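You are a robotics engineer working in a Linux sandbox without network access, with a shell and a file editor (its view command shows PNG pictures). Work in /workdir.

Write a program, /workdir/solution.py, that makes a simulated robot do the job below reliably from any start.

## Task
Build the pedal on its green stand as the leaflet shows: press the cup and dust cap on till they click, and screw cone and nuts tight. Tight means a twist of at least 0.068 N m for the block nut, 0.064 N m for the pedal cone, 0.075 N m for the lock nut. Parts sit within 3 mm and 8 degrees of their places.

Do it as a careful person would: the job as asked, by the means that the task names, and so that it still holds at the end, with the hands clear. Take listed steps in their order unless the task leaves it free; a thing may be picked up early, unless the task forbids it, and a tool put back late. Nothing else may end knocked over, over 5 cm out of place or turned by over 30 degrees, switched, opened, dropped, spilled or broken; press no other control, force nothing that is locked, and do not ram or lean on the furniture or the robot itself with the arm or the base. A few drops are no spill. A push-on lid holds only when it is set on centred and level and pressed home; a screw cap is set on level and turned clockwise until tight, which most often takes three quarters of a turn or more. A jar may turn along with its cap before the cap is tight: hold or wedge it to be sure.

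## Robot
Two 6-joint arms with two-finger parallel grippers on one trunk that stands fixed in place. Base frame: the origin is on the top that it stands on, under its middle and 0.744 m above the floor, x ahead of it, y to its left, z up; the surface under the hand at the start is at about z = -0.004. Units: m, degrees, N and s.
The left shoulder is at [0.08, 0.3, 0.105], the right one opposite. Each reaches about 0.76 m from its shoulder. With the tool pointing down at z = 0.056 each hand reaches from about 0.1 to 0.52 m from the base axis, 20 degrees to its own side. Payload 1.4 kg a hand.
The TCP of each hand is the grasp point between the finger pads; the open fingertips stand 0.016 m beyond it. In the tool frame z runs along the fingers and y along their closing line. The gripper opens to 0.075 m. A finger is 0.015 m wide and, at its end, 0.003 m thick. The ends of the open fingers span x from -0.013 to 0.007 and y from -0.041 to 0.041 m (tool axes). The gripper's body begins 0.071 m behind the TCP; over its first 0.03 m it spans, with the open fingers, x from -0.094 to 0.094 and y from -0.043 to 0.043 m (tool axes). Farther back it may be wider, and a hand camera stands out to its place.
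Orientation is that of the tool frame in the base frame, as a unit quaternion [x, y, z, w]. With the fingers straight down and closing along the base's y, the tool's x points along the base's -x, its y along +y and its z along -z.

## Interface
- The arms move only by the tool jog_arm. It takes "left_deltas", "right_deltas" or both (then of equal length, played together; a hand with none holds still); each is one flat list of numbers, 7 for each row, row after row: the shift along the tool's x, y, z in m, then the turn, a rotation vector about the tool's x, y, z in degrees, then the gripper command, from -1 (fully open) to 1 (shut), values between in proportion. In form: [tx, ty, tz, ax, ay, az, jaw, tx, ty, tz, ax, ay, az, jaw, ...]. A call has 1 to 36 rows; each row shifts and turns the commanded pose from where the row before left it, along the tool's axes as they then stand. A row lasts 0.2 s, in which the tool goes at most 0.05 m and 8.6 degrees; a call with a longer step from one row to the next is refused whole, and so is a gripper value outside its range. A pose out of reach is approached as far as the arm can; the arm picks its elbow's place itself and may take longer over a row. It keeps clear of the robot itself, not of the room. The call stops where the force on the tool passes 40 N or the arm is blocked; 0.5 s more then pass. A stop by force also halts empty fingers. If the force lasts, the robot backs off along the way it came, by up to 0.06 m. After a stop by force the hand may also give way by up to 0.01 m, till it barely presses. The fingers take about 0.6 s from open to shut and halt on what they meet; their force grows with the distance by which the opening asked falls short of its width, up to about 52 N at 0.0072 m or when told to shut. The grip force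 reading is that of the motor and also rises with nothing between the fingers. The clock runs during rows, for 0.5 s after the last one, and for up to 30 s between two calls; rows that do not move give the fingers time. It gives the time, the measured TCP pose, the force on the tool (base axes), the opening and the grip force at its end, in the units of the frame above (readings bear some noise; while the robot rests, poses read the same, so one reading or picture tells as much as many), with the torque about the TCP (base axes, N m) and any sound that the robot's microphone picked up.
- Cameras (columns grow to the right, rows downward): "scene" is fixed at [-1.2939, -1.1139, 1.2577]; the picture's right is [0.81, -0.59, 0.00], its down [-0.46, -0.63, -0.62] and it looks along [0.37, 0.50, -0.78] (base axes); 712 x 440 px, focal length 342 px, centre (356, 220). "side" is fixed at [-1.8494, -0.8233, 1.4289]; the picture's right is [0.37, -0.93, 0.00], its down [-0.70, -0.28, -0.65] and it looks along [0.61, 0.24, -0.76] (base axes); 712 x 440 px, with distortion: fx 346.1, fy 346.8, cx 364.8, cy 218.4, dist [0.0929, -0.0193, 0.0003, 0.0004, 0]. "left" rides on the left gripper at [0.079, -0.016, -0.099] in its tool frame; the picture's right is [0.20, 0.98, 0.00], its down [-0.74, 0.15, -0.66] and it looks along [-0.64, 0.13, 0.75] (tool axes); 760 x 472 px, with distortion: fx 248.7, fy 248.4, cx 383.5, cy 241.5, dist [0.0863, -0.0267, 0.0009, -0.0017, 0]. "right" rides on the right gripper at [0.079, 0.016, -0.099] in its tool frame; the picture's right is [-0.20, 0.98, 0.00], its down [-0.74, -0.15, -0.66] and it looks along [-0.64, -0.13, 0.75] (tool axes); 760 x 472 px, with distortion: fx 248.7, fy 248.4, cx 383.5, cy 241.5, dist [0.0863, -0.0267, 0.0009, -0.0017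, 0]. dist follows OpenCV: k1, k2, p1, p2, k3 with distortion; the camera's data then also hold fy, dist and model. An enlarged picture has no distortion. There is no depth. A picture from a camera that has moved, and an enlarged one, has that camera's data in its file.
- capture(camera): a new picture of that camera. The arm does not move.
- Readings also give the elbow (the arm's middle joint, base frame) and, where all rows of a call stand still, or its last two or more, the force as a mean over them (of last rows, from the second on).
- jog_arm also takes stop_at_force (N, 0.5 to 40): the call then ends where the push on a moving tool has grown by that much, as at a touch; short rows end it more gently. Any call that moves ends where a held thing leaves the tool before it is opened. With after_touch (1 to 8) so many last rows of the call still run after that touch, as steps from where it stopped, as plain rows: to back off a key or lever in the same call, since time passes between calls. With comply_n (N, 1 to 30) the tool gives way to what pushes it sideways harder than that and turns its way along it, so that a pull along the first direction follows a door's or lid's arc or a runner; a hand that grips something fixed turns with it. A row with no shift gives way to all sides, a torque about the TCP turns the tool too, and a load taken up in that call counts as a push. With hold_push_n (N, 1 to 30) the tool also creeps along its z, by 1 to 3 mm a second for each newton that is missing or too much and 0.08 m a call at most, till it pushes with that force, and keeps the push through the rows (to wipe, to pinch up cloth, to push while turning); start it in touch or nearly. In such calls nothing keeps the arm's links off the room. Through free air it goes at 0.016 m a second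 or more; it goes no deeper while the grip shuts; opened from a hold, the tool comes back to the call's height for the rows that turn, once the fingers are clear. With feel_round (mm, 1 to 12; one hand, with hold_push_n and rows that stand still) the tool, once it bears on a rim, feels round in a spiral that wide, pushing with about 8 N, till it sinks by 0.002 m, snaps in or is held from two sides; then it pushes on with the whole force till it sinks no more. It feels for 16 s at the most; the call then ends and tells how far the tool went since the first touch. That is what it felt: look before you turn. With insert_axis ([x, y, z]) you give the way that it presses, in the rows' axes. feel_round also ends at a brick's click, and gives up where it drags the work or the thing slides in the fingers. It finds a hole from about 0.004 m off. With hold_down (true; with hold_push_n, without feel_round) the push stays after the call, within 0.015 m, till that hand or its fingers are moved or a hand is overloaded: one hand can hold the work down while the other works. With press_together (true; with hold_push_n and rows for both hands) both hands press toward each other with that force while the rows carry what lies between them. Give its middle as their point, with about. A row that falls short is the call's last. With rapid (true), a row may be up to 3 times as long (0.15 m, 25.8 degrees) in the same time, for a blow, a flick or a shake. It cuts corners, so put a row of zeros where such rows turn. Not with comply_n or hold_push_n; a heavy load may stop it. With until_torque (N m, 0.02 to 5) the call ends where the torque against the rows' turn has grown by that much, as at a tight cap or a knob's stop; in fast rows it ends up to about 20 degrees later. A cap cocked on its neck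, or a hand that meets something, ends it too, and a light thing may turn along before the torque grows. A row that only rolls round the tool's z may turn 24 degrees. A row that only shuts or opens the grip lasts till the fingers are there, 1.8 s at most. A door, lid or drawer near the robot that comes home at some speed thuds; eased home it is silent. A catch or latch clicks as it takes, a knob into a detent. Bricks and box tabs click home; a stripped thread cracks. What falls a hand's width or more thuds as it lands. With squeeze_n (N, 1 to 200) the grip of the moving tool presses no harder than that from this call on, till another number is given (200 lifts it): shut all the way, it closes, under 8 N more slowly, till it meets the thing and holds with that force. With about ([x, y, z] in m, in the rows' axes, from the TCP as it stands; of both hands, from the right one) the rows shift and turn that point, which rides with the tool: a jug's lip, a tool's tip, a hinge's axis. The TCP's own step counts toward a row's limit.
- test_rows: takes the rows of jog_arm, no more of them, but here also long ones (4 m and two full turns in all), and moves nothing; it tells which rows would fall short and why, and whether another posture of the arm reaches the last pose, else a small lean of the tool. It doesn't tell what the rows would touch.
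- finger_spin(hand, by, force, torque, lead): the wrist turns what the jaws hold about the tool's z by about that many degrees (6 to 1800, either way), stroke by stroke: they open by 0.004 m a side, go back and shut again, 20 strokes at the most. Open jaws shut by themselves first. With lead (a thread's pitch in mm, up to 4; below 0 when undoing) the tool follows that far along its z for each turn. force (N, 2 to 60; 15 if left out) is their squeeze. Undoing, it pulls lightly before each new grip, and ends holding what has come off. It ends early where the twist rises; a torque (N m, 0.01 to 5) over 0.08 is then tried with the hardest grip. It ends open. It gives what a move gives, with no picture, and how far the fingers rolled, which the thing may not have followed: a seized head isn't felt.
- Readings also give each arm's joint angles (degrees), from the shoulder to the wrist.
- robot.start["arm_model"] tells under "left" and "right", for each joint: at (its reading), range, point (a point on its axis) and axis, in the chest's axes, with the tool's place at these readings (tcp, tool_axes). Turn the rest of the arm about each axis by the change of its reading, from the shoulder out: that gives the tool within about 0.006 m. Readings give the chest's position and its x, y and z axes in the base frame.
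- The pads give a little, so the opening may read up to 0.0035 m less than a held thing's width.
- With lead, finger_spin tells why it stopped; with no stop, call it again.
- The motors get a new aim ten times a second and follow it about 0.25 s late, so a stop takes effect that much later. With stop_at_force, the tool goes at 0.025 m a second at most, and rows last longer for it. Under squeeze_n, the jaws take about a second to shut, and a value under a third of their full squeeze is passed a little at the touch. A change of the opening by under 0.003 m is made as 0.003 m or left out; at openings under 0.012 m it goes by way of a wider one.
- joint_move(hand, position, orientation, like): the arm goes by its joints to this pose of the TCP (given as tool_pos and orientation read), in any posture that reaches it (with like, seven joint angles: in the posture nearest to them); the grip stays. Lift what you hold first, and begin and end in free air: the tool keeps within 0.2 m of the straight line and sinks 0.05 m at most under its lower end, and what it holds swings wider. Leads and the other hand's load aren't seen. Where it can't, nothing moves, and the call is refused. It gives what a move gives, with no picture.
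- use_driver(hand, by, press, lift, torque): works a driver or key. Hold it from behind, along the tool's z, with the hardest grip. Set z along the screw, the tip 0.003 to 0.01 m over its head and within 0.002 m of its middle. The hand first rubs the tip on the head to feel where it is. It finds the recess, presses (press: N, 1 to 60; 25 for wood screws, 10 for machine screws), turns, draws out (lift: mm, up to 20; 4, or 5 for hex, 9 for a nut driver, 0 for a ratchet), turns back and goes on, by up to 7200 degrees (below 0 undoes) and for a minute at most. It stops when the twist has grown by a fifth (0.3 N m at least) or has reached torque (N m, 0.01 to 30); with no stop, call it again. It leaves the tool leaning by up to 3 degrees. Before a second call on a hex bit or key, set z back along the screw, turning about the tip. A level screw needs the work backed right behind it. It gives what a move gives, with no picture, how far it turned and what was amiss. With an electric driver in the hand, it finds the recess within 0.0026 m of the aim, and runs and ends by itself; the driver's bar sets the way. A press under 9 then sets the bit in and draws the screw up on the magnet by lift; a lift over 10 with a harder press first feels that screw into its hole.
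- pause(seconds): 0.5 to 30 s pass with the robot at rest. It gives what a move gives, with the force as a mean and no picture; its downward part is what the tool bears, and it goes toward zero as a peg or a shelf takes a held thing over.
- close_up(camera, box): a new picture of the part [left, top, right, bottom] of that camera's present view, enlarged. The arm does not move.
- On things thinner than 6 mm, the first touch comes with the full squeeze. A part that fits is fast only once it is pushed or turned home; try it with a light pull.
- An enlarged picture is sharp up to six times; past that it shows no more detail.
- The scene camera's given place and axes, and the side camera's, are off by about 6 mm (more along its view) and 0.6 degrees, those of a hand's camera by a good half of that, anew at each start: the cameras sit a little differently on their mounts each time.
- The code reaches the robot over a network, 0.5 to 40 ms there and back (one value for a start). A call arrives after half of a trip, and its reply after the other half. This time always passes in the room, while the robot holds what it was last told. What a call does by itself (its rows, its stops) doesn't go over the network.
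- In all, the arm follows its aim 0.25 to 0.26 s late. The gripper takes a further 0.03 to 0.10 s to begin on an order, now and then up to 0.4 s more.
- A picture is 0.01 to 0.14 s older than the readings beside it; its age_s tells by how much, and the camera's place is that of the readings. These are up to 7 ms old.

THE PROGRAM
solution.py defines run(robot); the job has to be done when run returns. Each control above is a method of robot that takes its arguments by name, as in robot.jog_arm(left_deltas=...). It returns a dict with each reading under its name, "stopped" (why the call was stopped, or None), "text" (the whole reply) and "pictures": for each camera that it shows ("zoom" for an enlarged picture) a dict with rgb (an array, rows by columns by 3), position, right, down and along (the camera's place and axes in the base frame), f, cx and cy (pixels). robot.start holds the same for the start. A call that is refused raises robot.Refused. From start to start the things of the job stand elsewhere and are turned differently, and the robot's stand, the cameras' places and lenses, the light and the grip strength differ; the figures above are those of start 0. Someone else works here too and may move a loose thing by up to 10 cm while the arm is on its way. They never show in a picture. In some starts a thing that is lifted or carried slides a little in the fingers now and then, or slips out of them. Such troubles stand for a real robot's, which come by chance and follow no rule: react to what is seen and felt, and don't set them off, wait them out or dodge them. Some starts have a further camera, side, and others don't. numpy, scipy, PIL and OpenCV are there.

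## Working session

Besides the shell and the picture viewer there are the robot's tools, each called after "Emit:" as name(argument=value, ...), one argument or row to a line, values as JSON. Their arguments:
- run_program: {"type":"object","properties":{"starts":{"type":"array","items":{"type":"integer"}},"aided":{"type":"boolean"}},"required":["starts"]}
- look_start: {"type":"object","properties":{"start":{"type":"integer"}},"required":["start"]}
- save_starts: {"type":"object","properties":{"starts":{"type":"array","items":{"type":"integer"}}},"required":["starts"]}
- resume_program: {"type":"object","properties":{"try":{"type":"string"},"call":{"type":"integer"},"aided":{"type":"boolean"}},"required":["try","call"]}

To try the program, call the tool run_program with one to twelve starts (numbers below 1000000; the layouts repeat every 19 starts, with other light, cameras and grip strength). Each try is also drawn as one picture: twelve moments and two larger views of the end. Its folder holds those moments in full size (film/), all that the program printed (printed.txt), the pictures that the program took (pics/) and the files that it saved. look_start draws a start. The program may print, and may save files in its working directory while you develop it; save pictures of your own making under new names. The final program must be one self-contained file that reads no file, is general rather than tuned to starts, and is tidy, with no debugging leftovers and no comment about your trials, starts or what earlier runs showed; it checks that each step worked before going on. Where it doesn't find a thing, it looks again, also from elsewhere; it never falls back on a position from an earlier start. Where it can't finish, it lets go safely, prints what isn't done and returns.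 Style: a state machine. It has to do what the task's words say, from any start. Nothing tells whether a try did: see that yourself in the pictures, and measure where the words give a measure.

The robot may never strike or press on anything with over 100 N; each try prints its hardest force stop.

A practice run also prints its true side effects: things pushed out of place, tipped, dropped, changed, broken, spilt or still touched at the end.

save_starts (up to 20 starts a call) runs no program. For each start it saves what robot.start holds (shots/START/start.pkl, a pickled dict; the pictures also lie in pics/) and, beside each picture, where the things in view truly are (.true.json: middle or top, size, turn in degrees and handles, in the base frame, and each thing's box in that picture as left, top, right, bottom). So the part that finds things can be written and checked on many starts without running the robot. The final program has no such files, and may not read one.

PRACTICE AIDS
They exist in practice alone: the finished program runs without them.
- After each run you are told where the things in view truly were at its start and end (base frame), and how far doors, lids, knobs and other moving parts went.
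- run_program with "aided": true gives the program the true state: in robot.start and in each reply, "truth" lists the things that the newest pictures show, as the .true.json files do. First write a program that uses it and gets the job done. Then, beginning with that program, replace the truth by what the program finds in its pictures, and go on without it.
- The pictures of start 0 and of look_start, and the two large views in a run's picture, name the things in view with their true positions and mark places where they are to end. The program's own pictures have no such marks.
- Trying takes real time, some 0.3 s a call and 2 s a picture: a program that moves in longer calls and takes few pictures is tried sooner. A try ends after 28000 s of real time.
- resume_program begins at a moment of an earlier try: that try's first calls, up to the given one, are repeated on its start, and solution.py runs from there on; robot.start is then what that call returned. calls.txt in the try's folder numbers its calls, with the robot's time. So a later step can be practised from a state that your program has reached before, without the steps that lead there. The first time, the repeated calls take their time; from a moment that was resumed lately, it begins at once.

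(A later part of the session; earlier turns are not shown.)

```bash
cd /workdir && cat src/j_plan.py
```

```text
from i_gauge import *


# ---------------------------------------------------------------- choosing grips

@dataclass(eq=False)
class Grip:
    """A way to hold a part: its pose in the hand, and the band by which it is held."""
    frame: np.ndarray
    band: Band
    cost: float = 0.0

    @property
    def width(self):
        return self.band.width * MM

    def moved(self, by):
        return Grip(self.frame @ by, self.band, self.cost)

    def hand(self, place):
        return place @ inverse(self.frame)


@dataclass(eq=False)
class Descent:
    """A straight approach to a part's place from the motor angles above; way points back along it."""
    arm: Arm
    grip: Grip
    place: np.ndarray
    opening: float
    above: np.ndarray
    cost: float
    way: np.ndarray

    @property
    def yaw(self):
        return heading(self.place[:3, 0])


def cheapest(choices):
    return min(filter(None, choices), key=lambda choice: choice.cost, default=None)


def grip_at(band, edge, lean, cost=0.0):
    """The grip whose fingertips reach to the height edge of a part, and lean by that angle from its axis."""
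    axes = hand_axes(0, lean)
    reach = (TIP_CORNERS - PAD) @ axes[2]
    height = edge - (reach.min() if abs(lean) <= np.pi / 2 else reach.max())
    return Grip(inverse(pose((band.x * MM, 0, height) - axes @ PAD, axes)), band, cost)


def grips(kind, leans):
    for band, lean in itertools.product(kind.bands, leans):
        edge, best = (band.lowest, 35) if abs(lean) <= 90 else (band.highest, -155)
        if edge is not None:
            grip = grip_at(band, edge * MM, lean * DEG, band.cost + abs(wrap((lean - best) * DEG)))
            yield grip.moved(pose(axes=rotation(-EZ * band.turns[0] * DEG)))


def grip_of(part):
    return Grip(part.frame, part.band)


def around(grip):
    """The opening at which the fingers pass around a part's corners."""
    return 1.1 * grip.width + 6.5 * MM


def turned_over(kind):
    return pose(2 * kind.shape.middle[2] * EZ, rotation(EX * np.pi))


def variants(kind, grip):
    """The grips that hold a part just as this one does, for all that can be told."""
    turned_ones = [grip.moved(pose(axes=rotation(EZ * (turn - grip.band.turns[0]) * DEG))) for turn in grip.band.turns]
    return turned_ones + [each.moved(turned_over(kind)) for each in turned_ones if kind.reversible]


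def upright_grip(kind, grip):
    """The same grip with a reversible part counted as standing the way up that suits the hand."""
    return grip.moved(turned_over(kind)) if kind.reversible and grip.frame[:3, 2] @ (0.5, 0, 1) > 0 else grip


class Planner:
    """Finds grips, and poses for them, that the arms reach with room to spare."""
    MARGIN = 4.5 * DEG
    HOVER = 22 * MM
    LEANS = (35, 27, 42, 18, 50, 60, 70, 80, 90, 8, -5, -20)
    ODD_LEANS = (-35, -50, -65, -80, -100, -115, -125, -135, -150, -165, 180, 165, 150, 135, 125, 115, 105)
    MEETING_RANGE = (0, -40, 45, -60, 35, -105), (100, 50, 150, 75, 145, 105)

    def __init__(self, cell):
        self.cell = cell
        self.postures = cell.random.uniform(*self.MEETING_RANGE, (15000, 6)) * DEG

    def strain(self, arm, angles):
        """How awkward a posture is; after a setback also how far it is out of favour, by chance."""
        near_limit = max(0.0, 1 - arm.real.margin(angles) / (12 * DEG))
        whim = 0.15 * min(self.cell.setbacks, 3) * self.cell.random.random()
        return near_limit + 0.25 * (angles[4] - np.pi / 2) ** 2 + 0.15 * angles[5] ** 2 + max(0.0, 1 - angles[2]) + whim

    def crowding(self, arm, angles, hand, opening, without=()):
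        """How close a posture comes to things, or None if it is too close."""
        bodies, links = arm.hand_bodies(hand, opening), arm.link_bodies(angles)
        floor, furniture, small = self.cell.floor, self.cell.furniture, self.cell.small_things(without)
        return tightness((bodies[:2], floor, 0, 1), (bodies[2:], floor + small, 8, 20), (bodies[:2], small, 0.8, 5),
                         (bodies + links, furniture, 12, 30), (bodies, links[:1], 15, 30), (links[1:], floor + small, 12, 25))

    def descent(self, arm, grip, place, opening, rises, without=(), way=EZ):
        """The way to a place from the farthest of rises (least, most) that the arm can make."""
        hand = grip.hand(place)
        angles, cost = arm.reach(hand), 0.0
        for rise in np.unique(np.r_[np.arange(0, rises[1], 12 * MM), rises]):
            higher = None if angles is None else arm.reach(shifted(hand, rise * way), angles)
            crowding = None if higher is None else self.crowding(arm, higher, shifted(hand, rise * way), opening, without)
            if crowding is None:
                if rise <= rises[0]:
                    return None
                cost += 6 * (rises[1] - rise)
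                break
            angles, cost = higher, max(cost, crowding + self.strain(arm, higher))
        return Descent(arm, grip, place, opening, angles, cost + grip.cost, way)

    def easiest(self, arm, options, work_out, enough=3):
        """The best descent for the (grip, place) options, of which those with easy postures are tried first."""
        postures = [(arm.reach(grip.hand(place)), grip, place) for grip, place in options]
        postures = sorted((p for p in postures if p[0] is not None), key=lambda p: self.strain(arm, p[0]))
        return cheapest(itertools.islice(filter(None, (work_out(grip, place) for _, grip, place in postures)), enough))

    def picking(self, arm, part, grip, place):
        """The way down to a part that lies at place, or that is to lie there."""
        def work_out(variant, _):
            for spare in (22, 14, 8):
                descent = self.descent(arm, variant, place, grip.width + spare * MM, (least, max(least, 115 * MM)), [part])
                if descent:
                    eye = (variant.hand(place) @ arm.mount)[:3, 3] + 20 * MM * EZ
                    unseen = hidden(apply(place, part.shape.corners), eye, self.cell.things([part])[2:], 0).mean()
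                    descent.cost += 2 * unseen + (22 - spare) / 20
                    return descent
            return None

        least = 175 * MM - place[2, 3] if apply(place, part.shape.corners)[:, 2].min() > 50 * MM else 35 * MM
        hands = [(variant, variant.hand(place)) for variant in variants(part.kind, grip)]
        return self.easiest(arm, [(variant, place) for variant, hand in hands
                                  if abs(hand[2, 1]) < np.sin(12 * DEG) and hand[2, 2] < -np.cos(62 * DEG)], work_out)

    def placing(self, arm, step, grip, part):
        """The way down the step's rod or spindle, as far as the fingers can go along."""
        def work_out(_, place):
            for drop in np.unique(np.minimum([0, 2, 4, 7, 10, 15], max(0, step.mouths[-1] - 3 - step.rest))) * MM:
                rise = step.mouths[0] * MM + self.HOVER - place[2, 3] - drop
                descent = self.descent(arm, grip, shifted(place, drop * EZ), grip.width + 5 * MM, (rise, rise), [part])
                if descent:
                    descent.cost += drop / (60 * MM if step.kind.thin else 8 * MM)
                    return descent
            return None

        folds = step.kind.folds if step.kind.keyed else 24
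        return self.easiest(arm, [(grip, step.frame(step.rest * MM, 2 * np.pi * k / folds)) for k in range(folds)], work_out, 2)

    def delivering(self, part, step):
        """The way onto the pedal for a part that is held; one that swivels may come to it aslant."""
        turns = np.array([0, -10, 10, -20, 20, -30, 30] if part.kind.swivels else [0]) * DEG
        held = (Grip(turned(part.frame, EY * turn, part.frame[:3, 3]), part.band) for turn in turns)
        return next(filter(None, (self.placing(part.holder, step, grip, part) for grip in held)), None)

    def building(self, part, step):
        """The (arm, grip) pairs with which a part can be built in, with the cost of that in the grip; the best first."""
        descents = filter(None, (self.placing(arm, step, grip, part)
                                 for arm in self.cell.arms for grip in grips(part.kind, self.LEANS)))
        return [(d.arm, Grip(d.grip.frame, d.grip.band, d.cost)) for d in sorted(descents, key=lambda d: d.cost)]

    def direct(self, part, place, building):
        """The best descent to a part with one of the grips in which it can be built in."""
        best = None
        for arm, grip in building:
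            if best is None or grip.cost + 0.3 < best.cost:
                best = cheapest([best, self.picking(arm, part, grip, place)])
        return best

    def meeting(self, giver, part, held, grip):
        """(How tight it is, the way of approach in the giver's hand) if one hand is to take what the other holds."""
        hand, cost = grip.hand(held.frame), 0.0
        way, mine = unit(EZ - hand[:3, 2]), giver.hand_bodies(HERE, held.width) + giver.hand_bodies(HERE, held.width + 12 * MM)
        for gap, spare in ((0, 0), (0, 18), (8, 18), (20, 18), (45, 18)):
            theirs = giver.twin.hand_bodies(shifted(hand, gap * MM * way), grip.width + spare * MM)
            tight = tightness((theirs[:2], mine[:2] + mine[4:6], 2, 8), (theirs[2:], mine[2:6], 12, 40), (theirs[:2], mine[2:4], 12, 30))
            if tight is None:
                return None
            cost = max(cost, tight)
        unseen = hidden(apply(held.frame, part.shape.corners), (hand @ giver.twin.mount)[:3, 3], mine[:4], 0).mean()
        return cost + 2 * unseen, way

    def handing(self, giver, part, held, building):
        """The giver's motor angles, and the other arm's descent, for taking over a part in the grip held; or None."""
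        def traits(hands):
            return np.hstack([hands[:, :3, 3], 0.15 * hands[:, :3, 0], 0.15 * hands[:, :3, 2]])

        taker = giver.twin
        meetings = [(variant, self.meeting(giver, part, held, variant))
                    for arm, grip in building if arm is taker for variant in variants(part.kind, grip)]
        meetings = sorted(((Grip(grip.frame, grip.band, grip.cost + meeting[0]), meeting[1])
                           for grip, meeting in meetings if meeting), key=lambda meeting: meeting[0].cost)
        if not meetings:
            return None
        offers, takes = (np.array([arm.real.forward(angles) for angles in self.postures]) for arm in (giver, taker))
        handy, tree, choices = np.nonzero(np.abs(offers[:, 2, 3] - 0.3) < 0.12)[0], KDTree(traits(takes)), []
        for grip, way in meetings[:24]:
            for index in handy[np.argsort(tree.query(traits(offers[handy] @ grip.hand(held.frame)))[0])[:6]]:
                angles, offer = self.postures[index], offers[index]
                descent = self.descent(taker, grip, offer @ held.frame, grip.width + 18 * MM, (40 * MM, 60 * MM), [part],
                                       offer[:3, :3] @ way)
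                if descent and self.apart(giver, angles, descent):
                    choices.append((descent.cost + self.strain(giver, angles), angles, descent))
        return min(choices, key=lambda choice: choice[0])[1:] if choices else None

    def apart(self, giver, angles, descent):
        """Whether the giver, at these motor angles, is clear of all things and of the arm that takes over."""
        taker, hand, links = descent.arm, descent.grip.hand(descent.place), giver.link_bodies(angles)
        mine, theirs = giver.hand_bodies(giver.real.forward(angles), 40 * MM), taker.link_bodies(taker.reach(hand))
        return tightness((mine, self.cell.things() + links[:1] + theirs, 45, 46), (mine, [(CLUTTER, HERE)], 25, 26),
                         (links, self.cell.things()[2:] + theirs + taker.hand_bodies(hand, 40 * MM), 25, 26)) is not None

    def clearings(self, part):
        """A few free spots on the board, those first that lie within easy reach of both arms."""
        spots = apply(self.cell.board, np.array(list(itertools.product(range(-220, 221, 10), range(-80, 81, 10), [0]))) * MM)
        for shape, frame in self.cell.small_things([part]):
            spots = spots[shape.box_gap(apply(inverse(frame), spots)) > part.shape.radius + 18 * MM]
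        while len(spots):
            spot = spots[np.argmin(sum((np.linalg.norm(spots - arm.foot, axis=1) - 0.3) ** 2 for arm in self.cell.arms))]
            spots = spots[np.linalg.norm(spots - spot, axis=1) > 70 * MM]
            yield spot

    def setting_down(self, arm, part, held, building=None):
        """A descent that lays a part on the board; with building, so that it can then be built in without more ado."""
        for spot, tilt in itertools.product(itertools.islice(self.clearings(part), 6), part.kind.rests):
            for attitude in part.kind.attitudes(tilt, 30 * DEG):
                descent = self.picking(arm, part, held, shifted(attitude, spot))
                if descent and (building is None or self.direct(part, descent.place, building)):
                    return descent
        return None

    def fetching(self, parts, building):
        """The one of the parts, and the descent to it, by which it gets to the pedal with the least regripping."""
        direct = {self.direct(part, part.frame, building): part for part in parts}
        if any(direct):
            return direct[cheapest(direct)], cheapest(direct)
        taken = {self.picking(arm, part, grip, part.frame): part for part in parts for arm in self.cell.arms
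                 for grip in grips(part.kind, self.LEANS + self.ODD_LEANS)}
        pickings = sorted(filter(None, taken), key=lambda descent: descent.cost - 0.7 * descent.grip.cost)
        for sequel, descent in itertools.product((self.handing, self.setting_down), pickings[:8]):
            if sequel(descent.arm, taken[descent], descent.grip, building):
                return taken[descent], descent
        return taken[cheapest(taken)], cheapest(taken)

    # screwing and pressing

    def stack(self, step):
        """The parts that the fingertips come close to, by design, while they fix a part."""
        return [part for part in self.cell.parts if part.step and (part.step.x == step.x or part.kind is PLATE)]

    def fixing(self, arm, part, grip, azimuth):
        """The way down to a part on the pedal for open fingers that lean toward azimuth."""
        place = part.step.held_at(part.frame[2, 3], azimuth)
        rise = 180 * MM - apply(grip.hand(place), TIP_CORNERS)[:, 2].min()
        return self.descent(arm, grip, place, around(grip), (rise, rise), self.stack(part.step))

    def pressing(self, part):
        hold, found = part.step.hold, []
        for arm, lean in itertools.product(self.cell.arms, np.array([12, 20, 28, 36, 45]) * DEG):
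            options = [(grip_at(hold, hold.lowest * MM, lean, 2 * lean), part.step.frame(part.frame[2, 3], turn * DEG))
                       for turn in ALL_ROUND]
            found.append(self.easiest(arm, options, lambda grip, place: self.fixing(arm, part, grip, heading(place[:3, 0]))))
        return cheapest(found)

    def turning(self, part):
        """The best (descent to a nut, angle through which the hand can swing, half of it to either side)."""
        step, choices = part.step, []
        for arm, lean in itertools.product(self.cell.arms, np.array([14, 21, 28, 36, 45]) * DEG):
            grip, arc = grip_at(step.hold, step.hold.lowest * MM, lean), []
            for azimuth in heading(-arm.foot) + np.arange(-90, 91, 5) * DEG:
                angles, crowding = arm.reach(grip.hand(shifted(step.held_at(part.frame[2, 3], azimuth), 3 * MM * EZ))), None
                if arm.real.margin(angles) > self.MARGIN:
                    crowding = self.crowding(arm, angles, grip.hand(step.held_at(0, azimuth)), around(grip), self.stack(step))
                arc = [] if crowding is None else [*arc, (azimuth, crowding + 0.3 * self.strain(arm, angles))]
                eye = (grip.hand(step.held_at(0, azimuth)) @ arm.mount)[:3, 3]
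                shown = not STAND.hides(apply(step.frame(), np.array([(0, 3.5, 10.5), (0, -3.5, 10.5)]) * MM), eye, 0).any()
                for first in range(len(arc) - 5 if shown or not step.x else 0):
                    span, worst = azimuth - arc[first][0], max(cost for _, cost in arc[first:])
                    choices.append((worst + 3 / span + lean, arm, grip, azimuth, span))
        for _, arm, grip, azimuth, span in sorted(choices, key=lambda choice: choice[0]):
            descent = self.fixing(arm, part, grip, azimuth - span / 2)
            if descent:
                return descent, span
        return None, 0.0
```

```bash
cd /workdir && cat src/k_skill.py src/l_fix.py
```

```text
from j_plan import *


# ---------------------------------------------------------------- handling parts

AT_PART = np.diag([1, 1, 1, 0.02, 0.02, 0.02])
CLICKS = "click", "snap"


class Handler:
    """Picks parts up, regrips them and threads them on, guided by both hand cameras."""

    def __init__(self, cell, gauge):
        self.cell, self.gauge = cell, gauge

    def shows(self, arm, part):
        """Whether a part shows about where it is thought to be."""
        if self.gauge.inspect(arm, part):
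            return True
        part.doubt = part.doubt + (slip(part, 2) if part.holder else resting_doubt(part.kind, part.frame, 7 * MM))
        self.gauge.loosen(arm, 2)
        return self.gauge.inspect(arm, part)

    def take(self, part, descent):
        """Comes up to a part in stages, with a look after each, and closes the fingers on it."""
        arm, grip, way = descent.arm, descent.grip, descent.way
        arm.set_opening(descent.opening if part.holder else arm.WIDEST)
        self.cell.enter(descent)
        self.gauge.loosen(arm, 3 if part.holder else 0)
        clear = (apply(part.place, part.shape.corners) @ way).max() - (apply(grip.hand(part.place), TIP_CORNERS) @ way).min()
        for gap, tolerance in ((clear + 8 * MM, 2 * MM), (2 * MM, 1.5 * MM)):
            if not self.shows(arm, part):
                if not part.holder:
                    part.lose()
                raise Setback(f"the {part.kind.name} is not where it was")
            arm.set_opening(descent.opening)
            goal = shifted(grip.hand(part.place), min(gap, (arm.hand - grip.hand(part.place))[:3, 3] @ way) * way)
            arm.glide(goal)
            arm.settle(goal, apply(goal, PAD), AT_PART, tolerance)
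        for attempt in range(4):
            self.gauge.inspect(arm, part)
            goal = grip.hand(part.place)
            if attempt == 3 or arm.miss(goal, apply(goal, PAD), AT_PART) < 0.8 * MM:
                break
            arm.settle(goal, apply(goal, PAD), AT_PART, 0.6 * MM)
        self.grasp(arm, part, grip)

    def grasp(self, arm, part, grip):
        frame = inverse(arm.hand) @ part.place
        arm.set_opening(0, squeeze_n=part.kind.squeeze)
        trace("  grasp", arm.side, difference(frame, grip.frame) / np.repeat([MM, DEG], 3), "width", arm.width, grip.width, arm.reply[arm.side + "_grip_force"])  # DEV
        if not arm.holds(grip.width):
            raise Setback(f"the fingers missed the {part.kind.name}")
        frame = shifted(frame, -EY * apply(frame, apply(inverse(grip.frame), PAD))[1])
        part.pass_to(arm, upright_grip(part.kind, Grip(frame, grip.band)).frame)
        part.band, part.doubt = grip.band, slip(part, 1.0)

    def check_hold(self, arm):
        """Makes sure that the fingers still hold their part, and looks how it sits in them."""
        part = arm.part
        if not arm.holds(part.band.width * MM):
            raise Setback(f"the {part.kind.name} has left the fingers")
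        part.doubt = part.doubt + slip(part, 1.0)
        seen = self.gauge.inspect(arm, part)  # DEV
        trace("  hold", seen, arm.width, part.frame[:3, 3] / MM, part.frame[:3, 2].round(3)); return  # DEV
        self.gauge.inspect(arm, part)

    def pick(self, part, descent):
        arm = descent.arm
        self.cell.park(arm.twin)
        self.take(part, descent)
        arm.glide(shifted(arm.hand, 14 * MM * EZ), 4 * MM, free=False)
        arm.back_out()
        self.check_hold(arm)

    def hand_over(self, part, angles, descent):
        giver, taker = part.holder, descent.arm
        self.cell.park(taker)
        self.cell.travel(giver, angles)
        self.check_hold(giver)
        self.take(part, descent)
        giver.way_out = -descent.way, giver.hand[:3, 3] - 30 * MM * descent.way
        giver.let_go(giver.width + 14 * MM)
        giver.back_out()
        taker.back_out()
        self.check_hold(taker)

    def set_down(self, part, descent):
        arm, planned = descent.arm, part.frame
        self.cell.park(arm.twin)
        self.cell.enter(descent)
        self.check_hold(arm)
        hand = descent.grip.hand(descent.place) @ planned @ inverse(part.frame)
        arm.glide(shifted(hand, 8 * MM * EZ))
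        arm.glide(shifted(hand, -2.5 * MM * EZ), 2 * MM, free=False)
        part.pass_to(None, descent.place)
        part.doubt = resting_doubt(part.kind, part.frame, 5 * MM)
        arm.let_go(arm.width + 8 * MM)
        arm.set_opening(descent.opening)
        arm.back_out()

    # threading on

    def post_watcher(self, arm, places):
        """Brings the other arm to where it is clear of a part held at the places, and sees the first from aside."""
        watcher, middle = arm.twin, places[0][:3, 3]
        hands = [place @ inverse(arm.part.frame) for place in places]
        sight = unit((hands[0] @ arm.mount)[:2, 3] - middle[:2])
        worker = [body for hand in hands if arm.reach(hand) is not None
                  for body in arm.hand_bodies(hand, arm.width) + arm.link_bodies(arm.reach(hand))]

        def cost(offsets, postures):
            distance = np.linalg.norm(offsets, axis=1)
            return (5 * distance + 2.5 * (np.abs(unit(offsets[:, :2]) @ sight) - 0.35) ** 2
                    + 2 * (offsets[:, 2] / distance - 0.35) ** 2 + 0.05 * np.linalg.norm(postures - watcher.angles, axis=1))

        def full_cost(angles):
            camera = watcher.camera(watcher.real.forward(angles), self.cell.things()[2:] + worker[:7])
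            points = visible_edges([(arm.part.shape, places[0])], camera.eye)[0]
            shown = camera.sees(points[points[:, 2] < middle[2] + 30 * MM]).mean()
            return cost(camera.eye[None] - middle, angles[None])[0] - 1.6 * min(shown, 0.55)

        watcher.set_opening(watcher.WIDEST)
        points = middle + np.array([(0, 0, -16), (14, 0, 0), (-14, 0, 0), (0, 14, 0), (0, -14, 0), (0, 0, 20)]) * MM
        postures = self.cell.viewpoints(watcher, points, cost, self.cell.furniture + worker[2:7], also=worker)
        self.cell.go_to_any(watcher, sorted(itertools.islice(postures, 40), key=full_cost)[self.cell.setbacks:])

    def measure(self, arm, sliding=0.25):
        arm.part.doubt = arm.part.doubt + slip(arm.part, sliding)
        return self.gauge.measure(arm.part, self.cell.arms)

    def hand_for(self, descent, place):
        """The hand's pose that has the held part at place, turned no more from the planned one than is needed."""
        part, planned = descent.arm.part, descent.grip.hand(descent.place)[:3, :3]
        hand = place @ inverse(part.frame)
        if part.kind.swivels:
            axes = rotation(0.5 * rotation_vector(hand[:3, :3] @ planned.T) * (1, 1, 0)) @ planned
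            return pose(place[:3, 3] - axes @ part.frame[:3, 3], axes)
        return hand if part.kind.keyed else turned(hand, EZ * wrap(heading(planned[:, 1]) - heading(hand[:3, 1])), place[:3, 3])

    def line_up(self, descent, place, weights, tolerance):
        """Brings the held part to a place in free air until the cameras see it there."""
        arm = descent.arm
        for attempt in range(8):
            goal = self.hand_for(descent, place)
            if norm(arm.part.place[:3, 3] - place[:3, 3]) > 4 * MM:
                arm.glide(goal, 5 * MM)
            arm.settle(goal, place[:3, 3], weights, 0.8 * tolerance)
            self.measure(arm)
            if arm.miss(self.hand_for(descent, place), place[:3, 3], weights) < tolerance * (1 + 0.15 * attempt):
                break

    def thread_on(self, descent, mouth, gaps):
        """Gets the held part past a mouth. The elbow alone makes the last move, so that it runs true."""
        arm, part = descent.arm, descent.arm.part
        hand, jacobian = arm.real.jacobian(arm.angles)
        way = lever(part.place[:3, 3] - hand[:3, 3]) @ jacobian[:, 2]
        lean = 0.006 if part.kind.swivels else 0.015
        weights = np.diag([1, 1, 0.3, lean, lean, 0.03 if part.kind is PLATE else 0.006])
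        weights[:2, 2] = -way[:2] / way[2]
        for gap in gaps:
            self.line_up(descent, nudged(mouth, way * gap / way[2]), weights, max(0.18 * gap, 0.45 * MM))
        arm.drive([arm.angles + np.eye(6)[2] * (mouth[2, 3] - 4 * MM - part.place[2, 3]) / way[2]], free=False)
        for attempt in range(5):
            trace("  entering")  # DEV
            seen, off = self.measure(arm, 0.6), part.place[:3, 3] - mouth[:3, 3]
            if seen and off[2] < -2 * MM and norm(off[:2]) < (4 * MM if part.kind in (BARREL, CAP) else 2.5 * MM):
                return True
            if attempt < 4:
                place = shifted(mouth, -4 * MM * EZ - 0.4 * MM * attempt * unit(off * (1, 1, 0)))
                arm.nudge(self.hand_for(descent, place), place[:3, 3], AT_PART, free=False)
        arm.glide(shifted(arm.hand, (mouth[2, 3] + 4 * MM - part.place[2, 3]) * EZ), 4 * MM, free=False)
        self.measure(arm, 1.0)
        return False

    def lower(self, descent, place):
        """Slides the held part down in stages, each of which presses only lightly on whatever stops it."""
        arm, part = descent.arm, descent.arm.part
        for stage in itertools.count():
            goal = shifted(place, max(0.0, part.place[2, 3] - place[2, 3] - min(8 + 6 * stage, 20) * MM) * EZ)
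            arm.glide(self.hand_for(descent, goal), 4 * MM, free=False)
            if goal[2, 3] == place[2, 3] or part.place[2, 3] > goal[2, 3] + 4 * MM:
                return

    def put_on(self, part, step, descent):
        """Threads the held part on, slides it down as far as it goes and lets go of it."""
        arm, planned = descent.arm, part.frame
        self.cell.park(arm.twin)
        self.cell.enter(descent)
        self.check_hold(arm)
        if norm(difference(part.frame, planned) / np.repeat([2.5 * MM, 9 * DEG], 3)) > 1 + part.kind.height / (40 * MM):
            raise Setback(f"the {part.kind.name} has slid in the fingers")
        self.post_watcher(arm, [step.frame((step.mouths[-1] + 3) * MM, descent.yaw), descent.place, part.place])
        self.measure(arm)
        for height in np.array(step.mouths) * MM:
            mouth, gaps = step.frame(height, descent.yaw), np.array([8, 2.5]) * MM
            if height < step.mouths[0] * MM:
                self.lower(descent, shifted(mouth, 3 * MM * EZ))
                gaps = [1.5 * MM]
            if not (self.thread_on(descent, mouth, gaps) or any(self.thread_on(descent, mouth, gaps[-1:]) for _ in range(2))):
                raise Setback(f"the {part.kind.name} does not go on")
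            trace("  entered True")  # DEV
        for attempt in range(6):
            self.lower(descent, shifted(descent.place, min(attempt, 2) * 0.8 * MM * level(2.4 * attempt) - 1 * MM * EZ))
            self.measure(arm, 0.6)
            if part.place[2, 3] < descent.place[2, 3] + 2.5 * MM:
                break
        self.gauge.teach(arm)
        part.build_in(step, part.place[2, 3], heading(part.place[:3, 0]))
        arm.let_go(arm.width + 8 * MM)
        arm.back_out()

    # checking

    def find_on_pedal(self, part, heights, arms):
        """Looks for a part at each of the heights on its rod or spindle in turn, and tells whether it shows."""
        yaw = heading(part.frame[:3, 0])
        for height in heights:
            part.frame = part.step.frame(height, yaw)
            part.doubt = spread(np.array([0.6, 0.6, 0.7 if part.kind is CAGE else 2]) * MM, np.array([2, 2, 5]) * DEG)
            if self.gauge.measure(part, arms, part.kind.spins(10 * DEG) if part.kind is not PLATE else [HERE]) \
                    and part.frame[2, 3] > (part.step.seat - 3) * MM:
                return True
        part.frame = part.step.frame(heights[0], yaw)
        return False

    def look_down(self, part):
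        """Brings a camera to where it looks steeply down on a part, from a side chosen by chance. Gives its arm."""
        points = part.frame[:3, 3] + np.array([(15, 0, 0), (-15, 0, 0), (0, 15, 0), (0, -15, 0), (0, 0, 25)]) * MM
        best = 0.15 * EZ + 0.07 * level(self.cell.random.uniform(0, 2 * np.pi))
        for arm in sorted(self.cell.arms, key=lambda arm: norm(arm.foot)):
            self.cell.park(arm.twin)
            arm.set_opening(arm.WIDEST)
            if self.cell.go_to_any(arm, self.cell.viewpoints(arm, points, lambda offsets, _: np.linalg.norm(offsets - best, axis=1),
                                                             self.cell.furniture)):
                return arm
        raise Setback(f"no camera gets a view of the {part.kind.name}")

    def locate_built(self, part):
        """Measures a part that has been let go of on the pedal, and tells whether it is there."""
        heights = np.arange(part.step.rest * MM, part.frame[2, 3] + 2 * MM, 3 * MM) if part.frame[2, 3] > part.step.rest * MM \
            else [part.frame[2, 3]]
        trace("  released")  # DEV
        if part.kind is not CAGE and self.find_on_pedal(part, heights, self.cell.arms):
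            return True
        return any(self.find_on_pedal(part, heights, [self.look_down(part)]) for _ in range(3))

    def sits_well(self, part):
        askew = part.kind.keyed and abs(wrap(heading(part.frame[:3, 0]), np.pi / 2)) > 5.5 * DEG
        return part.frame[2, 3] < (part.step.rest + 2.5) * MM and not askew
from k_skill import *


# ---------------------------------------------------------------- screwing and pressing

class Fixer:
    """Screws nuts tight in strokes about their axis, and presses parts home."""
    AT_NUT = np.diag([0.5, 0.5, 1, 0.01, 0.01, 0.01])
    IDLE_TWIST = 0.11  # what the joints' friction adds to the reading, until that has been measured
    SPARE_TWIST = 0.04
    PITCH = 1 * MM

    def __init__(self, cell, gauge, planner):
        self.cell, self.gauge, self.planner = cell, gauge, planner

    def look_at(self, arm, part, doubt=0.3 * MM):
        """Measures the hand against the pedal, and a part's height and turn on it. Tells whether the part shows."""
        part.frame = part.step.frame(part.frame[2, 3], heading(part.frame[:3, 0]))
        part.doubt = spread(np.array([0.1 * MM, 0.1 * MM, doubt]), np.array([0.3, 0.3, 6]) * DEG)
        return bool(self.gauge.measure(part, [arm], part.kind.spins(10 * DEG)))

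    def height_of(self, arm, part, doubt):
        for size in (1, 3):
            if self.look_at(arm, part, size * doubt):
                return part.frame[2, 3]
            self.gauge.loosen(arm, 1)
        raise Setback(f"the {part.kind.name} does not show on the pedal")

    def come_down(self, descent, part):
        """Brings the open fingers down to just over a part on the pedal."""
        arm, hand = descent.arm, descent.grip.hand(descent.place)
        self.cell.park(arm.twin)
        arm.set_opening(descent.opening + 6 * MM)
        self.cell.enter(descent)
        for rise in (arm.hand[2, 3] - hand[2, 3] - 4 * MM, 8 * MM):
            self.look_at(arm, part)
            arm.glide(shifted(hand, rise * EZ), 6 * MM)
            arm.settle(shifted(hand, rise * EZ), apply(hand, PAD), AT_PART, 1.5 * MM)
        self.look_at(arm, part)
        self.gauge.teach(arm)
        arm.set_opening(descent.opening)

    def swing(self, descent, part, start, end, lift):
        """Takes the hand round a nut's axis from one azimuth to another."""
        arm, path = descent.arm, [descent.arm.angles]
        for azimuth in np.linspace(start, end, int(abs(end - start) / (7.5 * DEG)) + 2)[1:]:
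            path.append(arm.reach(shifted(descent.grip.hand(part.step.held_at(part.frame[2, 3], azimuth)), lift * EZ), path[-1]))
            if path[-1] is None:
                raise Setback(f"the {arm.side} arm cannot swing round the {part.kind.name}")
        arm.drive(path[1:], free=lift > 0)

    def twist(self, arm, enough):
        """The torque with which the arm turns clockwise, its own friction included; read again if it is enough."""
        readings = [arm.reply[arm.side + "_ft_torque"][2]]
        while np.mean(readings) > enough and len(readings) < 3:
            arm.rest()
            readings.append(arm.reply[arm.side + "_ft_torque"][2])
        return np.mean(readings)

    def stroke(self, descent, part, azimuths, squeeze, enough):
        """Grips the nut and turns it through the azimuths until the twist is enough. Gives the twist at each stop."""
        arm, hand, twists = descent.arm, descent.grip.hand(part.step.held_at(part.frame[2, 3], azimuths[0])), []
        arm.settle(hand, apply(hand, PAD), self.AT_NUT, 0.9 * MM, 3)
        arm.set_opening(0, squeeze_n=squeeze)
        trace("  shut", round(azimuths[0] / DEG), arm.width, arm.reply[arm.side + "_grip_force"])  # DEV
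        for start, end in itertools.pairwise(azimuths):
            if not 0.8 < arm.width / descent.grip.width < 1.2:
                raise Setback(f"the fingers are not on the {part.kind.name}")
            self.swing(descent, part, start, end, -0.5 * MM)
            twists.append(self.twist(arm, enough))
            trace("  turned", round(end / DEG), arm.width, arm.reply[arm.side + "_grip_force"], twists[-1])  # DEV
            if twists[-1] > enough:
                break
        arm.let_go(descent.opening)
        return twists

    def screw(self, part):
        """Runs a nut down, and tightens it until the twist has twice exceeded the idle one by more than is asked."""
        descent, span = self.planner.turning(part)
        if descent is None:
            raise Setback(f"no arm can turn the {part.kind.name}")
        arm, step, high, low = descent.arm, part.step, descent.yaw + span / 2, descent.yaw - span / 2
        trace("  turning", arm.side, "lean", np.arccos(-descent.grip.frame[2, 2]) / DEG, high / DEG, span / DEG)  # DEV
        self.come_down(descent, part)
        for start, end in itertools.pairwise((descent.yaw, low, high)):
            self.swing(descent, part, start, end, 3 * MM)
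            self.look_at(arm, part)
            self.gauge.teach(arm)
        idle, heights, proofs, stalls = [self.IDLE_TWIST] * 3, [np.inf] * 2, 0, 0
        while proofs < 2 and stalls * span < 1200 * DEG:
            heights.append(self.height_of(arm, part, 0.4 * MM))
            stalled = min(heights[:-2]) - heights[-1] < 0.7 * self.PITCH * span / (2 * np.pi)
            near, start = stalled or proofs or heights[-1] < (step.seat + 0.8) * MM, high
            square = high - 25 * DEG + wrap(heading(part.frame[:3, 0]) - high + 55 * DEG, 60 * DEG)
            if near and low + 20 * DEG < square < high - 8 * DEG:
                start = square
                self.swing(descent, part, high, start, 1 * MM)
                self.look_at(arm, part)
            azimuths = np.linspace(start, low, round((start - low) / (20 * DEG)) + 1 if near or len(idle) < 8 else 2)
            enough = np.median(idle) + step.torque + self.SPARE_TWIST
            squeeze = np.interp(stalls * span / DEG, (400, 900), (26, 45)) if near else 12
            twists = self.stroke(descent, part, azimuths, squeeze, enough)
            proofs, stalls, idle = proofs + (twists[-1] > enough), stalls + stalled, idle + ([] if near else twists)
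            part.frame = shifted(part.frame, -EZ * self.PITCH * span / (2 * np.pi) * (not near))
            self.swing(descent, part, azimuths[len(twists)], high if proofs < 2 else descent.yaw, 1 * MM)
        arm.back_out()
        if proofs < 2 or heights[-1] > (step.seat + 2) * MM:
            raise Setback(f"the {part.kind.name} does not get tight on its seat")

    def press(self, part):
        """Pushes a part straight down, harder and harder, until it clicks."""
        descent = self.planner.pressing(part)
        if descent is None:
            raise Setback(f"no arm can press the {part.kind.name}")
        arm = descent.arm
        trace("  pressing", arm.side, "lean", np.arccos(-descent.grip.frame[2, 2]) / DEG, descent.yaw / DEG)  # DEV
        self.come_down(descent, part)
        for rise in (2 * MM, 0):
            hand = descent.grip.hand(part.step.frame(part.frame[2, 3] + rise, descent.yaw))
            arm.settle(hand, apply(hand, PAD), AT_PART, 0.7 * MM)
            self.gauge.measure(part, [arm])
        arm.set_opening(0, squeeze_n=30)
        if not arm.holds(descent.grip.width):
            raise Setback(f"the fingers are not on the {part.kind.name}")
        angles, (hand, jacobian) = arm.angles, arm.real.jacobian(arm.angles)
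        tip = apply(hand, TIP_CORNERS[1])
        give = -(lever(tip - hand[:3, 3]) @ jacobian)[2] / arm.STIFFNESS
        self.cell.hush()
        for force in range(4, 53, 4):
            stopped = arm.command([angles + give * (force - k) for k in (2, 0, 0)])
            moved = apply(arm.real.forward(arm.angles), TIP_CORNERS[1]) - tip
            trace("  push", force, moved / MM, arm.reply[arm.side + "_wrist_force"], arm.width, stopped)  # DEV
            if stopped or self.cell.heard(*CLICKS) or norm(moved[:2]) > 7 * MM or moved[2] < -(12 + 0.4 * force) * MM:
                break
        arm.command(np.linspace(arm.aim, angles, 5)[1:])
        arm.let_go(descent.opening)
        arm.back_out()
        if not self.cell.heard(*CLICKS) and self.height_of(arm, part, 2 * MM) > (part.step.seat + 0.7) * MM:
            raise Setback(f"the {part.kind.name} has not gone home")
```

```bash
cd /workdir && cat src/m_search.py src/n_job.py
```

```text
from l_fix import *


# ---------------------------------------------------------------- looking for parts

def silhouette(view, shape, frame):
    mask = np.zeros(view.size[::-1], np.uint8)
    cv2.fillConvexPoly(mask, cv2.convexHull(np.round(view.project(apply(frame, shape.corners))).astype(np.int32)), 1)
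    return mask


@dataclass
class Verdict:
    """What a thing may be, and how it then lies."""
    sureness: float
    kind: Kind
    frame: np.ndarray


def likeliest(verdicts):
    """The verdicts that come close to the surest one, which is put first."""
    verdicts = sorted(verdicts, key=lambda verdict: -verdict.sureness)
    return [verdict for verdict in verdicts if verdict.sureness > verdicts[0].sureness - 0.22]


class Finder:
    """Looks for parts: on their pegs, and wherever something shows that is not the wood of board and table."""
    AREA = np.array([0.48, 0.32])
    SPOTS = np.array(list(itertools.product(np.arange(-0.44, 0.45, 0.04), np.arange(-0.28, 0.29, 0.04), [0.01])))
    RANGE = 0.34
    GROUND = (BOARD, TABLE, PEG)

    def __init__(self, cell):
        self.cell = cell
        self.woods = {arm: {} for arm in cell.arms}

    def missing(self, kind=None):
        return [part for part in self.cell.parts if part.frame is None and kind in (None, part.kind)]

    def refit(self, view, kind, frames):
        reach = 10 * MM * view.focal[0] / norm(frames[0][:3, 3] - view.eye)
        return best_fit(view, [(kind.shape, HERE)], frames, reach, lambda frame: resting_doubt(kind, frame, 4 * MM))

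    def accept(self, rivals):
        """Takes note of a thing, after more looks at it from low down if the verdicts on it are close."""
        for _ in range(3):
            skew = 0.12 * level(self.cell.random.uniform(0, 2 * np.pi)) - 0.06 * EZ
            arm = len(rivals) > 1 and self.visit(rivals[0].frame[:3, 3] * (1, 1, 0), skew)
            if arm:
                view = self.cell.look(arm, apply(rivals[0].frame, rivals[0].kind.shape.corners), self.GROUND, border=20)
                rivals = likeliest(Verdict(each.sureness + self.refit(view, each.kind, [each.frame]).merit, each.kind, each.frame)
                                 for each in rivals)
                trace("  again", view.n, [(r.kind.name, r.frame[2, 2].round(1).item(), round(r.sureness, 2)) for r in rivals])  # DEV
        for part in self.missing(rivals[0].kind)[:1]:
            part.frame, part.doubt = rivals[0].frame, resting_doubt(part.kind, rivals[0].frame, 4 * MM)
            trace("  FOUND", part.kind.name, apply(part.frame, part.shape.middle) / MM, part.frame[:3, 2].round(2))  # DEV

    def inward(self, points):
        """How far inside the board's rim the points lie."""
        return (BOARD_HALF - np.abs(apply(inverse(self.cell.board), points)[..., :2])).min(axis=-1)

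    def patches(self, arm, view, oddness):
        """The patches of a picture that are unlike the wood, each with whether all of it shows."""
        grid = np.stack(np.meshgrid(*(np.arange(1.5, size, 4) for size in view.size)), axis=-1)
        ground = on_level(view, grid.reshape(-1, 2), 1 * MM)
        free = (np.abs(ground[:, :2]) < self.AREA).all(axis=1) & ~hidden(ground, view.eye, view.blockers, 3.5 * MM)
        tone, inward = cv2.GaussianBlur(view.tone, (0, 0), 0.8), self.inward(ground)
        for name, zone in (("board", inward > 10 * MM), ("table", inward < -20 * MM)):
            samples = view.sample(tone, grid).reshape(-1, 3)[zone & free]
            if len(samples) > 600:
                mean, covariance = np.median(samples, axis=0), np.diag([0.12, 0.04, 0.02]) ** 2
                for _ in range(3):
                    misfit = (np.linalg.solve(covariance, (samples - mean).T).T * (samples - mean)).sum(axis=1)
                    usual = samples[misfit <= max(10, np.percentile(misfit, 20))]
                    mean, covariance = usual.mean(axis=0), np.cov(usual.T) + np.diag([0.08, 0.02, 0.01]) ** 2
                self.woods[arm][name] = mean, np.linalg.cholesky(np.linalg.inv(covariance))
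        mask = free = cv2.resize(free.reshape(grid.shape[:2]).astype(np.uint8), view.size, interpolation=cv2.INTER_NEAREST)
        for mean, whitening in self.woods[arm].values():
            mask = mask & (np.linalg.norm((tone - mean) @ whitening, axis=2) > oddness)
        for operation, size in ((cv2.MORPH_CLOSE, 7), (cv2.MORPH_OPEN, 7)):
            mask = cv2.morphologyEx(mask, operation, cv2.getStructuringElement(cv2.MORPH_ELLIPSE, (size, size)))
        count, labels = cv2.connectedComponents(mask)
        inner = cv2.erode(free, np.ones((5, 5), np.uint8), borderValue=0)
        return [(labels == k, inner[labels == k].mean() > 0.97) for k in range(1, count)]

    def laid(self, view, pixel, kind, tilt):
        """The frames of a part that shows at the pixel and lies at that tilt on the board or on the table."""
        attitudes, frames = kind.attitudes(tilt, 12 * DEG), []
        for floor, side in ((0, 1), (TABLE_LEVEL, -1)):
            spot = on_level(view, pixel, floor + apply(attitudes[0], kind.shape.middle)[2])[0]
            if side * self.inward(spot) > -10 * MM or side < 0 and not frames:
                frames += [shifted(attitude, (*spot[:2], floor)) for attitude in attitudes]
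        return frames

    def fit_resting(self, view, spot, kind, tilt):
        """The best fit of a part at that tilt that covers the spot in the picture."""
        bodies, pixel, scale = [(kind.shape, HERE)], view.project(spot)[0], view.focal[0] / norm(spot - view.eye)
        if kind is BARREL:  # it mirrors the wood, so that only one of its ends may stand out
            places = [place for frame in self.laid(view, pixel, kind, tilt)
                      for place in view.slide(placed(bodies, frame), kind.shape.radius * scale, 4)]
            pixel = pixel + max(places, key=lambda place: place[0], default=(0, 0))[1]
        return best_fit(view, bodies, self.laid(view, pixel, kind, tilt), 10 * MM * scale,
                        lambda frame: resting_doubt(kind, frame, 10 * MM))

    def identify(self, arm, wide, patch, view, spot):
        """The likeliest verdicts on a patch of the wide picture, by the enlarged view of it."""
        verdicts, brightest = [], max(mean[0] for mean, _ in self.woods[arm].values())
        size = np.sqrt(patch.sum() / np.pi) * apply(inverse(wide.frame), spot)[2] / wide.focal[0]
        for kind in dict.fromkeys(part.kind for part in self.cell.parts if not part.step):
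            for tilt in kind.rests if size < 2 * kind.shape.radius else ():
                fit = self.fit_resting(view, spot, kind, tilt)
                cover, core = silhouette(wide, kind.shape, fit.frame), silhouette(view, kind.shape, fit.frame)
                core = view.tone[cv2.erode(core, np.ones((7, 7), np.uint8)) > 0, 0]
                if fit.merit > 0.33 and cover.any() and len(core):
                    explained = cv2.dilate(cover, np.ones((7, 7), np.uint8))[patch].mean()
                    filled = 0.6 if kind is BARREL else patch[cover > 0].mean()
                    dark = np.percentile(core, 75) < brightest - 0.45
                    sure = (fit.merit + 0.6 * explained + 0.3 * filled - 0.3 * (kind is not CONE and dark != (kind is BLOCK))
                            - 0.1 * (not self.missing(kind)) - 0.06 * (tilt % 180 != 0))
                    verdicts.append(Verdict(sure, kind, fit.frame))
                    fit.told = "%s%d %.2f (m%.2f e%.2f f%.2f d%.2f)" % (kind.name, tilt, sure, fit.merit, explained, filled, np.percentile(core, 75) - brightest); self.told.append((sure, fit.told))  # DEV
        return likeliest(verdicts)

    def on_pegs(self, arm, wide):
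        """The likeliest verdicts on each missing part that shows on its peg."""
        for step in STEPS:
            kind, frame = step.kind, self.cell.peg(step)
            corners = apply(frame, kind.shape.corners)
            if self.missing(kind) and (step.peg[2] or kind is BARREL) and norm(frame[:3, 3] - wide.eye) < self.RANGE \
                    and wide.sees(corners + MM * EZ, 10).mean() > 0.85:
                view = self.cell.look(arm, corners, self.GROUND, border=16)
                fits = [self.refit(view, kind, [frame @ way_up @ spin for spin in kind.spins(10 * DEG)])
                        for way_up in (HERE, turned_over(kind))[:2 - kind.reversible]]
                rivals = likeliest(Verdict(fit.merit, kind, fit.frame) for fit in fits)
                trace("  peg", view.n, kind.name, [round(fit.merit, 2) for fit in fits], (fits[0].frame[:3, 3] - frame[:3, 3]) / MM)  # DEV
                if rivals[0].sureness > 0.42:
                    wide.blockers.append((kind.shape, rivals[0].frame))
                    yield rivals

    def scan(self, arm, oddness, certainty):
        """Examines all that is near the camera. Tells which spots it has seen, and where else something may be."""
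        wide = self.cell.look(arm, without=self.GROUND)
        leads, things = [], list(self.on_pegs(arm, wide))
        for patch, whole in self.patches(arm, wide, oddness):
            ground = on_level(wide, np.argwhere(patch)[:, ::-1], 8 * MM)
            spot, known = ground.mean(axis=0), [(rivals[0].kind.shape, rivals[0].frame) for rivals in things]
            if norm(np.ptp(ground, axis=0)) > 0.22 or hidden(spot[None], wide.eye, known, 3 * MM).any():
                continue
            if not whole or norm(spot - wide.eye) > self.RANGE + 0.04:
                leads += [spot] * bool(whole)
                continue
            view = self.cell.look(arm, ground, self.GROUND, border=45)
            self.told = []  # DEV
            rivals = self.identify(arm, wide, patch, view, spot)
            trace("  patch", view.n, (spot / MM).round(), [t for _, t in sorted(self.told)[:-3:-1]])  # DEV
            if rivals and rivals[0].sureness > certainty:
                things.append(rivals)
        seen = np.linalg.norm(self.SPOTS - wide.eye, axis=1) < self.RANGE
        for offset in np.array([(28, 0, 0), (-28, 0, 0), (0, 28, 0), (0, -28, 0), (0, 0, 50)]) * MM:
            seen &= arm.camera().sees(self.SPOTS + offset)
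        for rivals in things:
            if any(self.missing(verdict.kind) for verdict in rivals):
                self.accept(rivals)
        return seen & wide.sees(self.SPOTS), leads

    def visit(self, spot, skew):
        """Brings a camera above the spot, and toward skew from it. Gives the arm, or None if none can see the spot."""
        for arm in sorted(self.cell.arms, key=lambda arm: abs(norm(arm.foot - spot) - 0.3)):
            def cost(offsets, postures):
                return 9 * np.linalg.norm(offsets - skew - 0.21 * EZ, axis=1) + 0.2 * np.linalg.norm(postures - arm.angles, axis=1)

            goals = self.cell.viewpoints(arm, spot + np.array([(-20, -20, 0), (20, 20, 0), (0, 0, 30)]) * MM, cost,
                                         [(STAND, HERE), *self.cell.furniture])
            goals = [goal for goal in itertools.islice(goals, 3) if norm(arm.camera(arm.real.forward(goal)).eye - spot) < self.RANGE]
            if goals:
                self.cell.park(arm.twin)
                arm.set_opening(arm.WIDEST)
                if self.cell.go_to_any(arm, goals):
                    return arm
        return None

    def search(self, hints):
        """Scans the table, from the hints outward and more keenly each round, until no part is missing."""
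        for oddness, certainty in ((4.3, 1.3), (3.6, 1.22), (3.0, 1.12)):
            unseen, leads = np.ones(len(self.SPOTS), bool), list(hints)
            if oddness < 4 and (self.missing(CUP) or self.missing(CAP)):  # the one may have been taken for the other
                for part in self.cell.parts:
                    if part.kind in (CUP, CAP) and part.frame is not None and not part.step:
                        part.lose()
            while self.missing() and unseen.any():
                remoteness = np.linalg.norm(self.SPOTS[:, None, :2] - np.array(leads)[:, :2], axis=2).min(axis=1)
                index = np.argmin(np.where(unseen, remoteness + 0.2 * np.linalg.norm(self.SPOTS * (1, 2, 0), axis=1), np.inf))
                arm = self.visit(self.SPOTS[index], 0.07 * level(self.cell.random.uniform(0, 2 * np.pi)))
                unseen &= np.linalg.norm(self.SPOTS - self.SPOTS[index], axis=1) > 0.045
                trace("  visit", self.SPOTS[index], arm and arm.side, unseen.sum())  # DEV
                if arm:
                    seen, found = self.scan(arm, oddness, certainty)
                    unseen, leads = unseen & ~seen, leads + found
from m_search import *


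# ---------------------------------------------------------------- the state machine

class State(enum.Enum):
    SET_UP = enum.auto()
    DECIDE = enum.auto()
    FIND = enum.auto()
    PICK = enum.auto()
    PUT_ON = enum.auto()
    REGRIP = enum.auto()
    CHECK = enum.auto()
    FIX = enum.auto()
    NEXT_STEP = enum.auto()
    RECOVER = enum.auto()
    FINISH = enum.auto()
    DONE = enum.auto()


class Job:
    """Works through the leaflet. Each state is the method of its name, which gives the next state or raises a Setback."""
    PATIENCE = 10  # setbacks in one step
    MOST_GRIPS = 9  # of one part

    def __init__(self, robot):
        self.troubles = Setback, robot.Refused
        self.cell = Cell(robot)
        self.planner, gauge = Planner(self.cell), Gauge(self.cell)
        self.handler, self.fixer = Handler(self.cell, gauge), Fixer(self.cell, gauge, self.planner)
        self.finder = Finder(self.cell)
        self.steps = list(STEPS)
        self.part = None
        self.calibrated = False
        self.grips = self.reseatings = 0

    def run(self):
        state = State.SET_UP
        state = getattr(self, "first", state)  # DEV
        while state is not State.DONE:
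            try:
                watch(self, state)  # DEV
                state = getattr(self, state.name.lower())()
            except self.troubles as trouble:
                watch(self, state, trouble)  # DEV
                print(f"{state.name}: {trouble}")
                self.cell.setbacks += 1
                state = State.RECOVER if self.cell.setbacks < self.PATIENCE else State.FINISH

    @property
    def step(self):
        return self.steps[0]

    def set_up(self):
        self.cell.raise_arms()
        self.cell.find_board()
        for arm in self.cell.arms:
            self.cell.calibrate(arm)
            self.cell.park(arm)
        self.calibrated, self.cell.setbacks = True, 0
        return State.DECIDE

    def candidates(self):
        return [part for part in self.cell.parts
                if part.kind is self.step.kind and part.step in (None, self.step) and part.frame is not None]

    def decide(self):
        self.part = next((part for part in self.candidates() if part.holder or part.step), None)
        if self.part:
            return State.PUT_ON if self.part.holder else State.CHECK
        return State.PICK if self.candidates() else State.FIND

    def find(self):
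        for part in self.finder.missing():
            if part.kind is self.step.kind and part.last_seen is not None \
                    and norm(part.last_seen[:2] - self.step.frame()[:2, 3]) < 12 * MM:
                part.build_in(self.step, min(part.last_seen[2], self.step.mouths[0] * MM), 0)
                if self.handler.locate_built(part):
                    return State.DECIDE
                part.lose()
        self.finder.search([self.cell.peg(step)[:3, 3] if part.last_seen is None else part.last_seen
                            for step, part in zip(STEPS, self.cell.parts) if part.frame is None])
        if not self.candidates():
            self.cell.setbacks += 2
            raise Setback(f"the {self.step.kind.name} is nowhere to be seen")
        return State.PICK

    def pick(self):
        parts = [self.part] if self.part else self.candidates()
        self.part, descent = self.planner.fetching(parts, self.planner.building(parts[0], self.step))
        if descent is None:
            raise Setback(f"no arm can take the {self.step.kind.name}")
        self.grips += 1
        self.handler.pick(self.part, descent)
        return State.PUT_ON

    def put_on(self):
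        descent = self.planner.delivering(self.part, self.step)
        if descent is None:
            return State.REGRIP if self.grips < self.MOST_GRIPS else State.FINISH
        self.cell.hush()
        self.handler.put_on(self.part, self.step, descent)
        return State.CHECK

    def regrip(self):
        part, arm, held = self.part, self.part.holder, grip_of(self.part)
        building = self.planner.building(part, self.step)
        meeting = self.planner.handing(arm, part, held, building) if self.cell.setbacks % 4 < 3 else None
        self.grips += 1
        if meeting:
            self.handler.hand_over(part, *meeting)
            return State.PUT_ON
        descent = self.planner.setting_down(arm, part, held, building) or self.planner.setting_down(arm, part, held)
        if descent is None:
            raise Setback(f"the {part.kind.name} cannot be regripped")
        self.handler.set_down(part, descent)
        return State.PICK

    def check(self):
        part = self.part
        if self.handler.locate_built(part):
            if not self.handler.sits_well(part) and self.reseatings < 2:
                self.reseatings += 1
                return State.PICK
        elif part.kind is not CAGE or self.cell.heard("thud"):  # the cup may well hide the cage
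            part.lose()
            raise Setback(f"the {part.kind.name} is not on the pedal")
        return State.FIX if self.step.fixing else State.NEXT_STEP

    def fix(self):
        getattr(self.fixer, self.step.fixing)(self.part)
        self.cell.follow_stand()
        return State.NEXT_STEP

    def next_step(self):
        step = self.steps.pop(0)
        self.part.frame = step.frame(yaw=0 if step.kind is PLATE else heading(self.part.frame[:3, 0]))
        self.cell.setbacks = self.grips = self.reseatings = 0
        print(f"The {step.kind.name} is in place.")
        return State.DECIDE if self.steps else State.FINISH

    def free(self, arm):
        """Takes stock of what an arm holds, opens it if that is nothing, and backs it out of any tight place."""
        arm.rest()
        if arm.part and not arm.holds(arm.part.band.width * MM):
            arm.part.lose()
        if not arm.part and arm.opening < arm.width + 2 * MM:
            arm.let_go(min(arm.width + 8 * MM, arm.WIDEST))
        arm.back_out()

    def recover(self):
        if not self.calibrated:
            return State.SET_UP
        for arm in sorted(self.cell.arms, key=lambda arm: arm.part is not None):
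            self.free(arm)
        if self.cell.setbacks % 3 == 2:
            self.cell.follow_stand()
        return State.DECIDE

    def put_away(self, arm):
        descent = arm.part and self.planner.setting_down(arm, arm.part, grip_of(arm.part))
        if descent:
            self.handler.set_down(arm.part, descent)

    def finish(self):
        for action, arm in itertools.product((self.free, self.put_away, self.free, self.cell.park), self.cell.arms):
            try:
                action(arm)
            except self.troubles as trouble:
                print(f"FINISH: {trouble}")
        print("Not done: " + ", ".join(step.kind.name for step in self.steps) if self.steps else "The pedal is built.")
        return State.DONE


def run(robot):
    Job(robot).run()
def watch(*a): pass  # DEV
```

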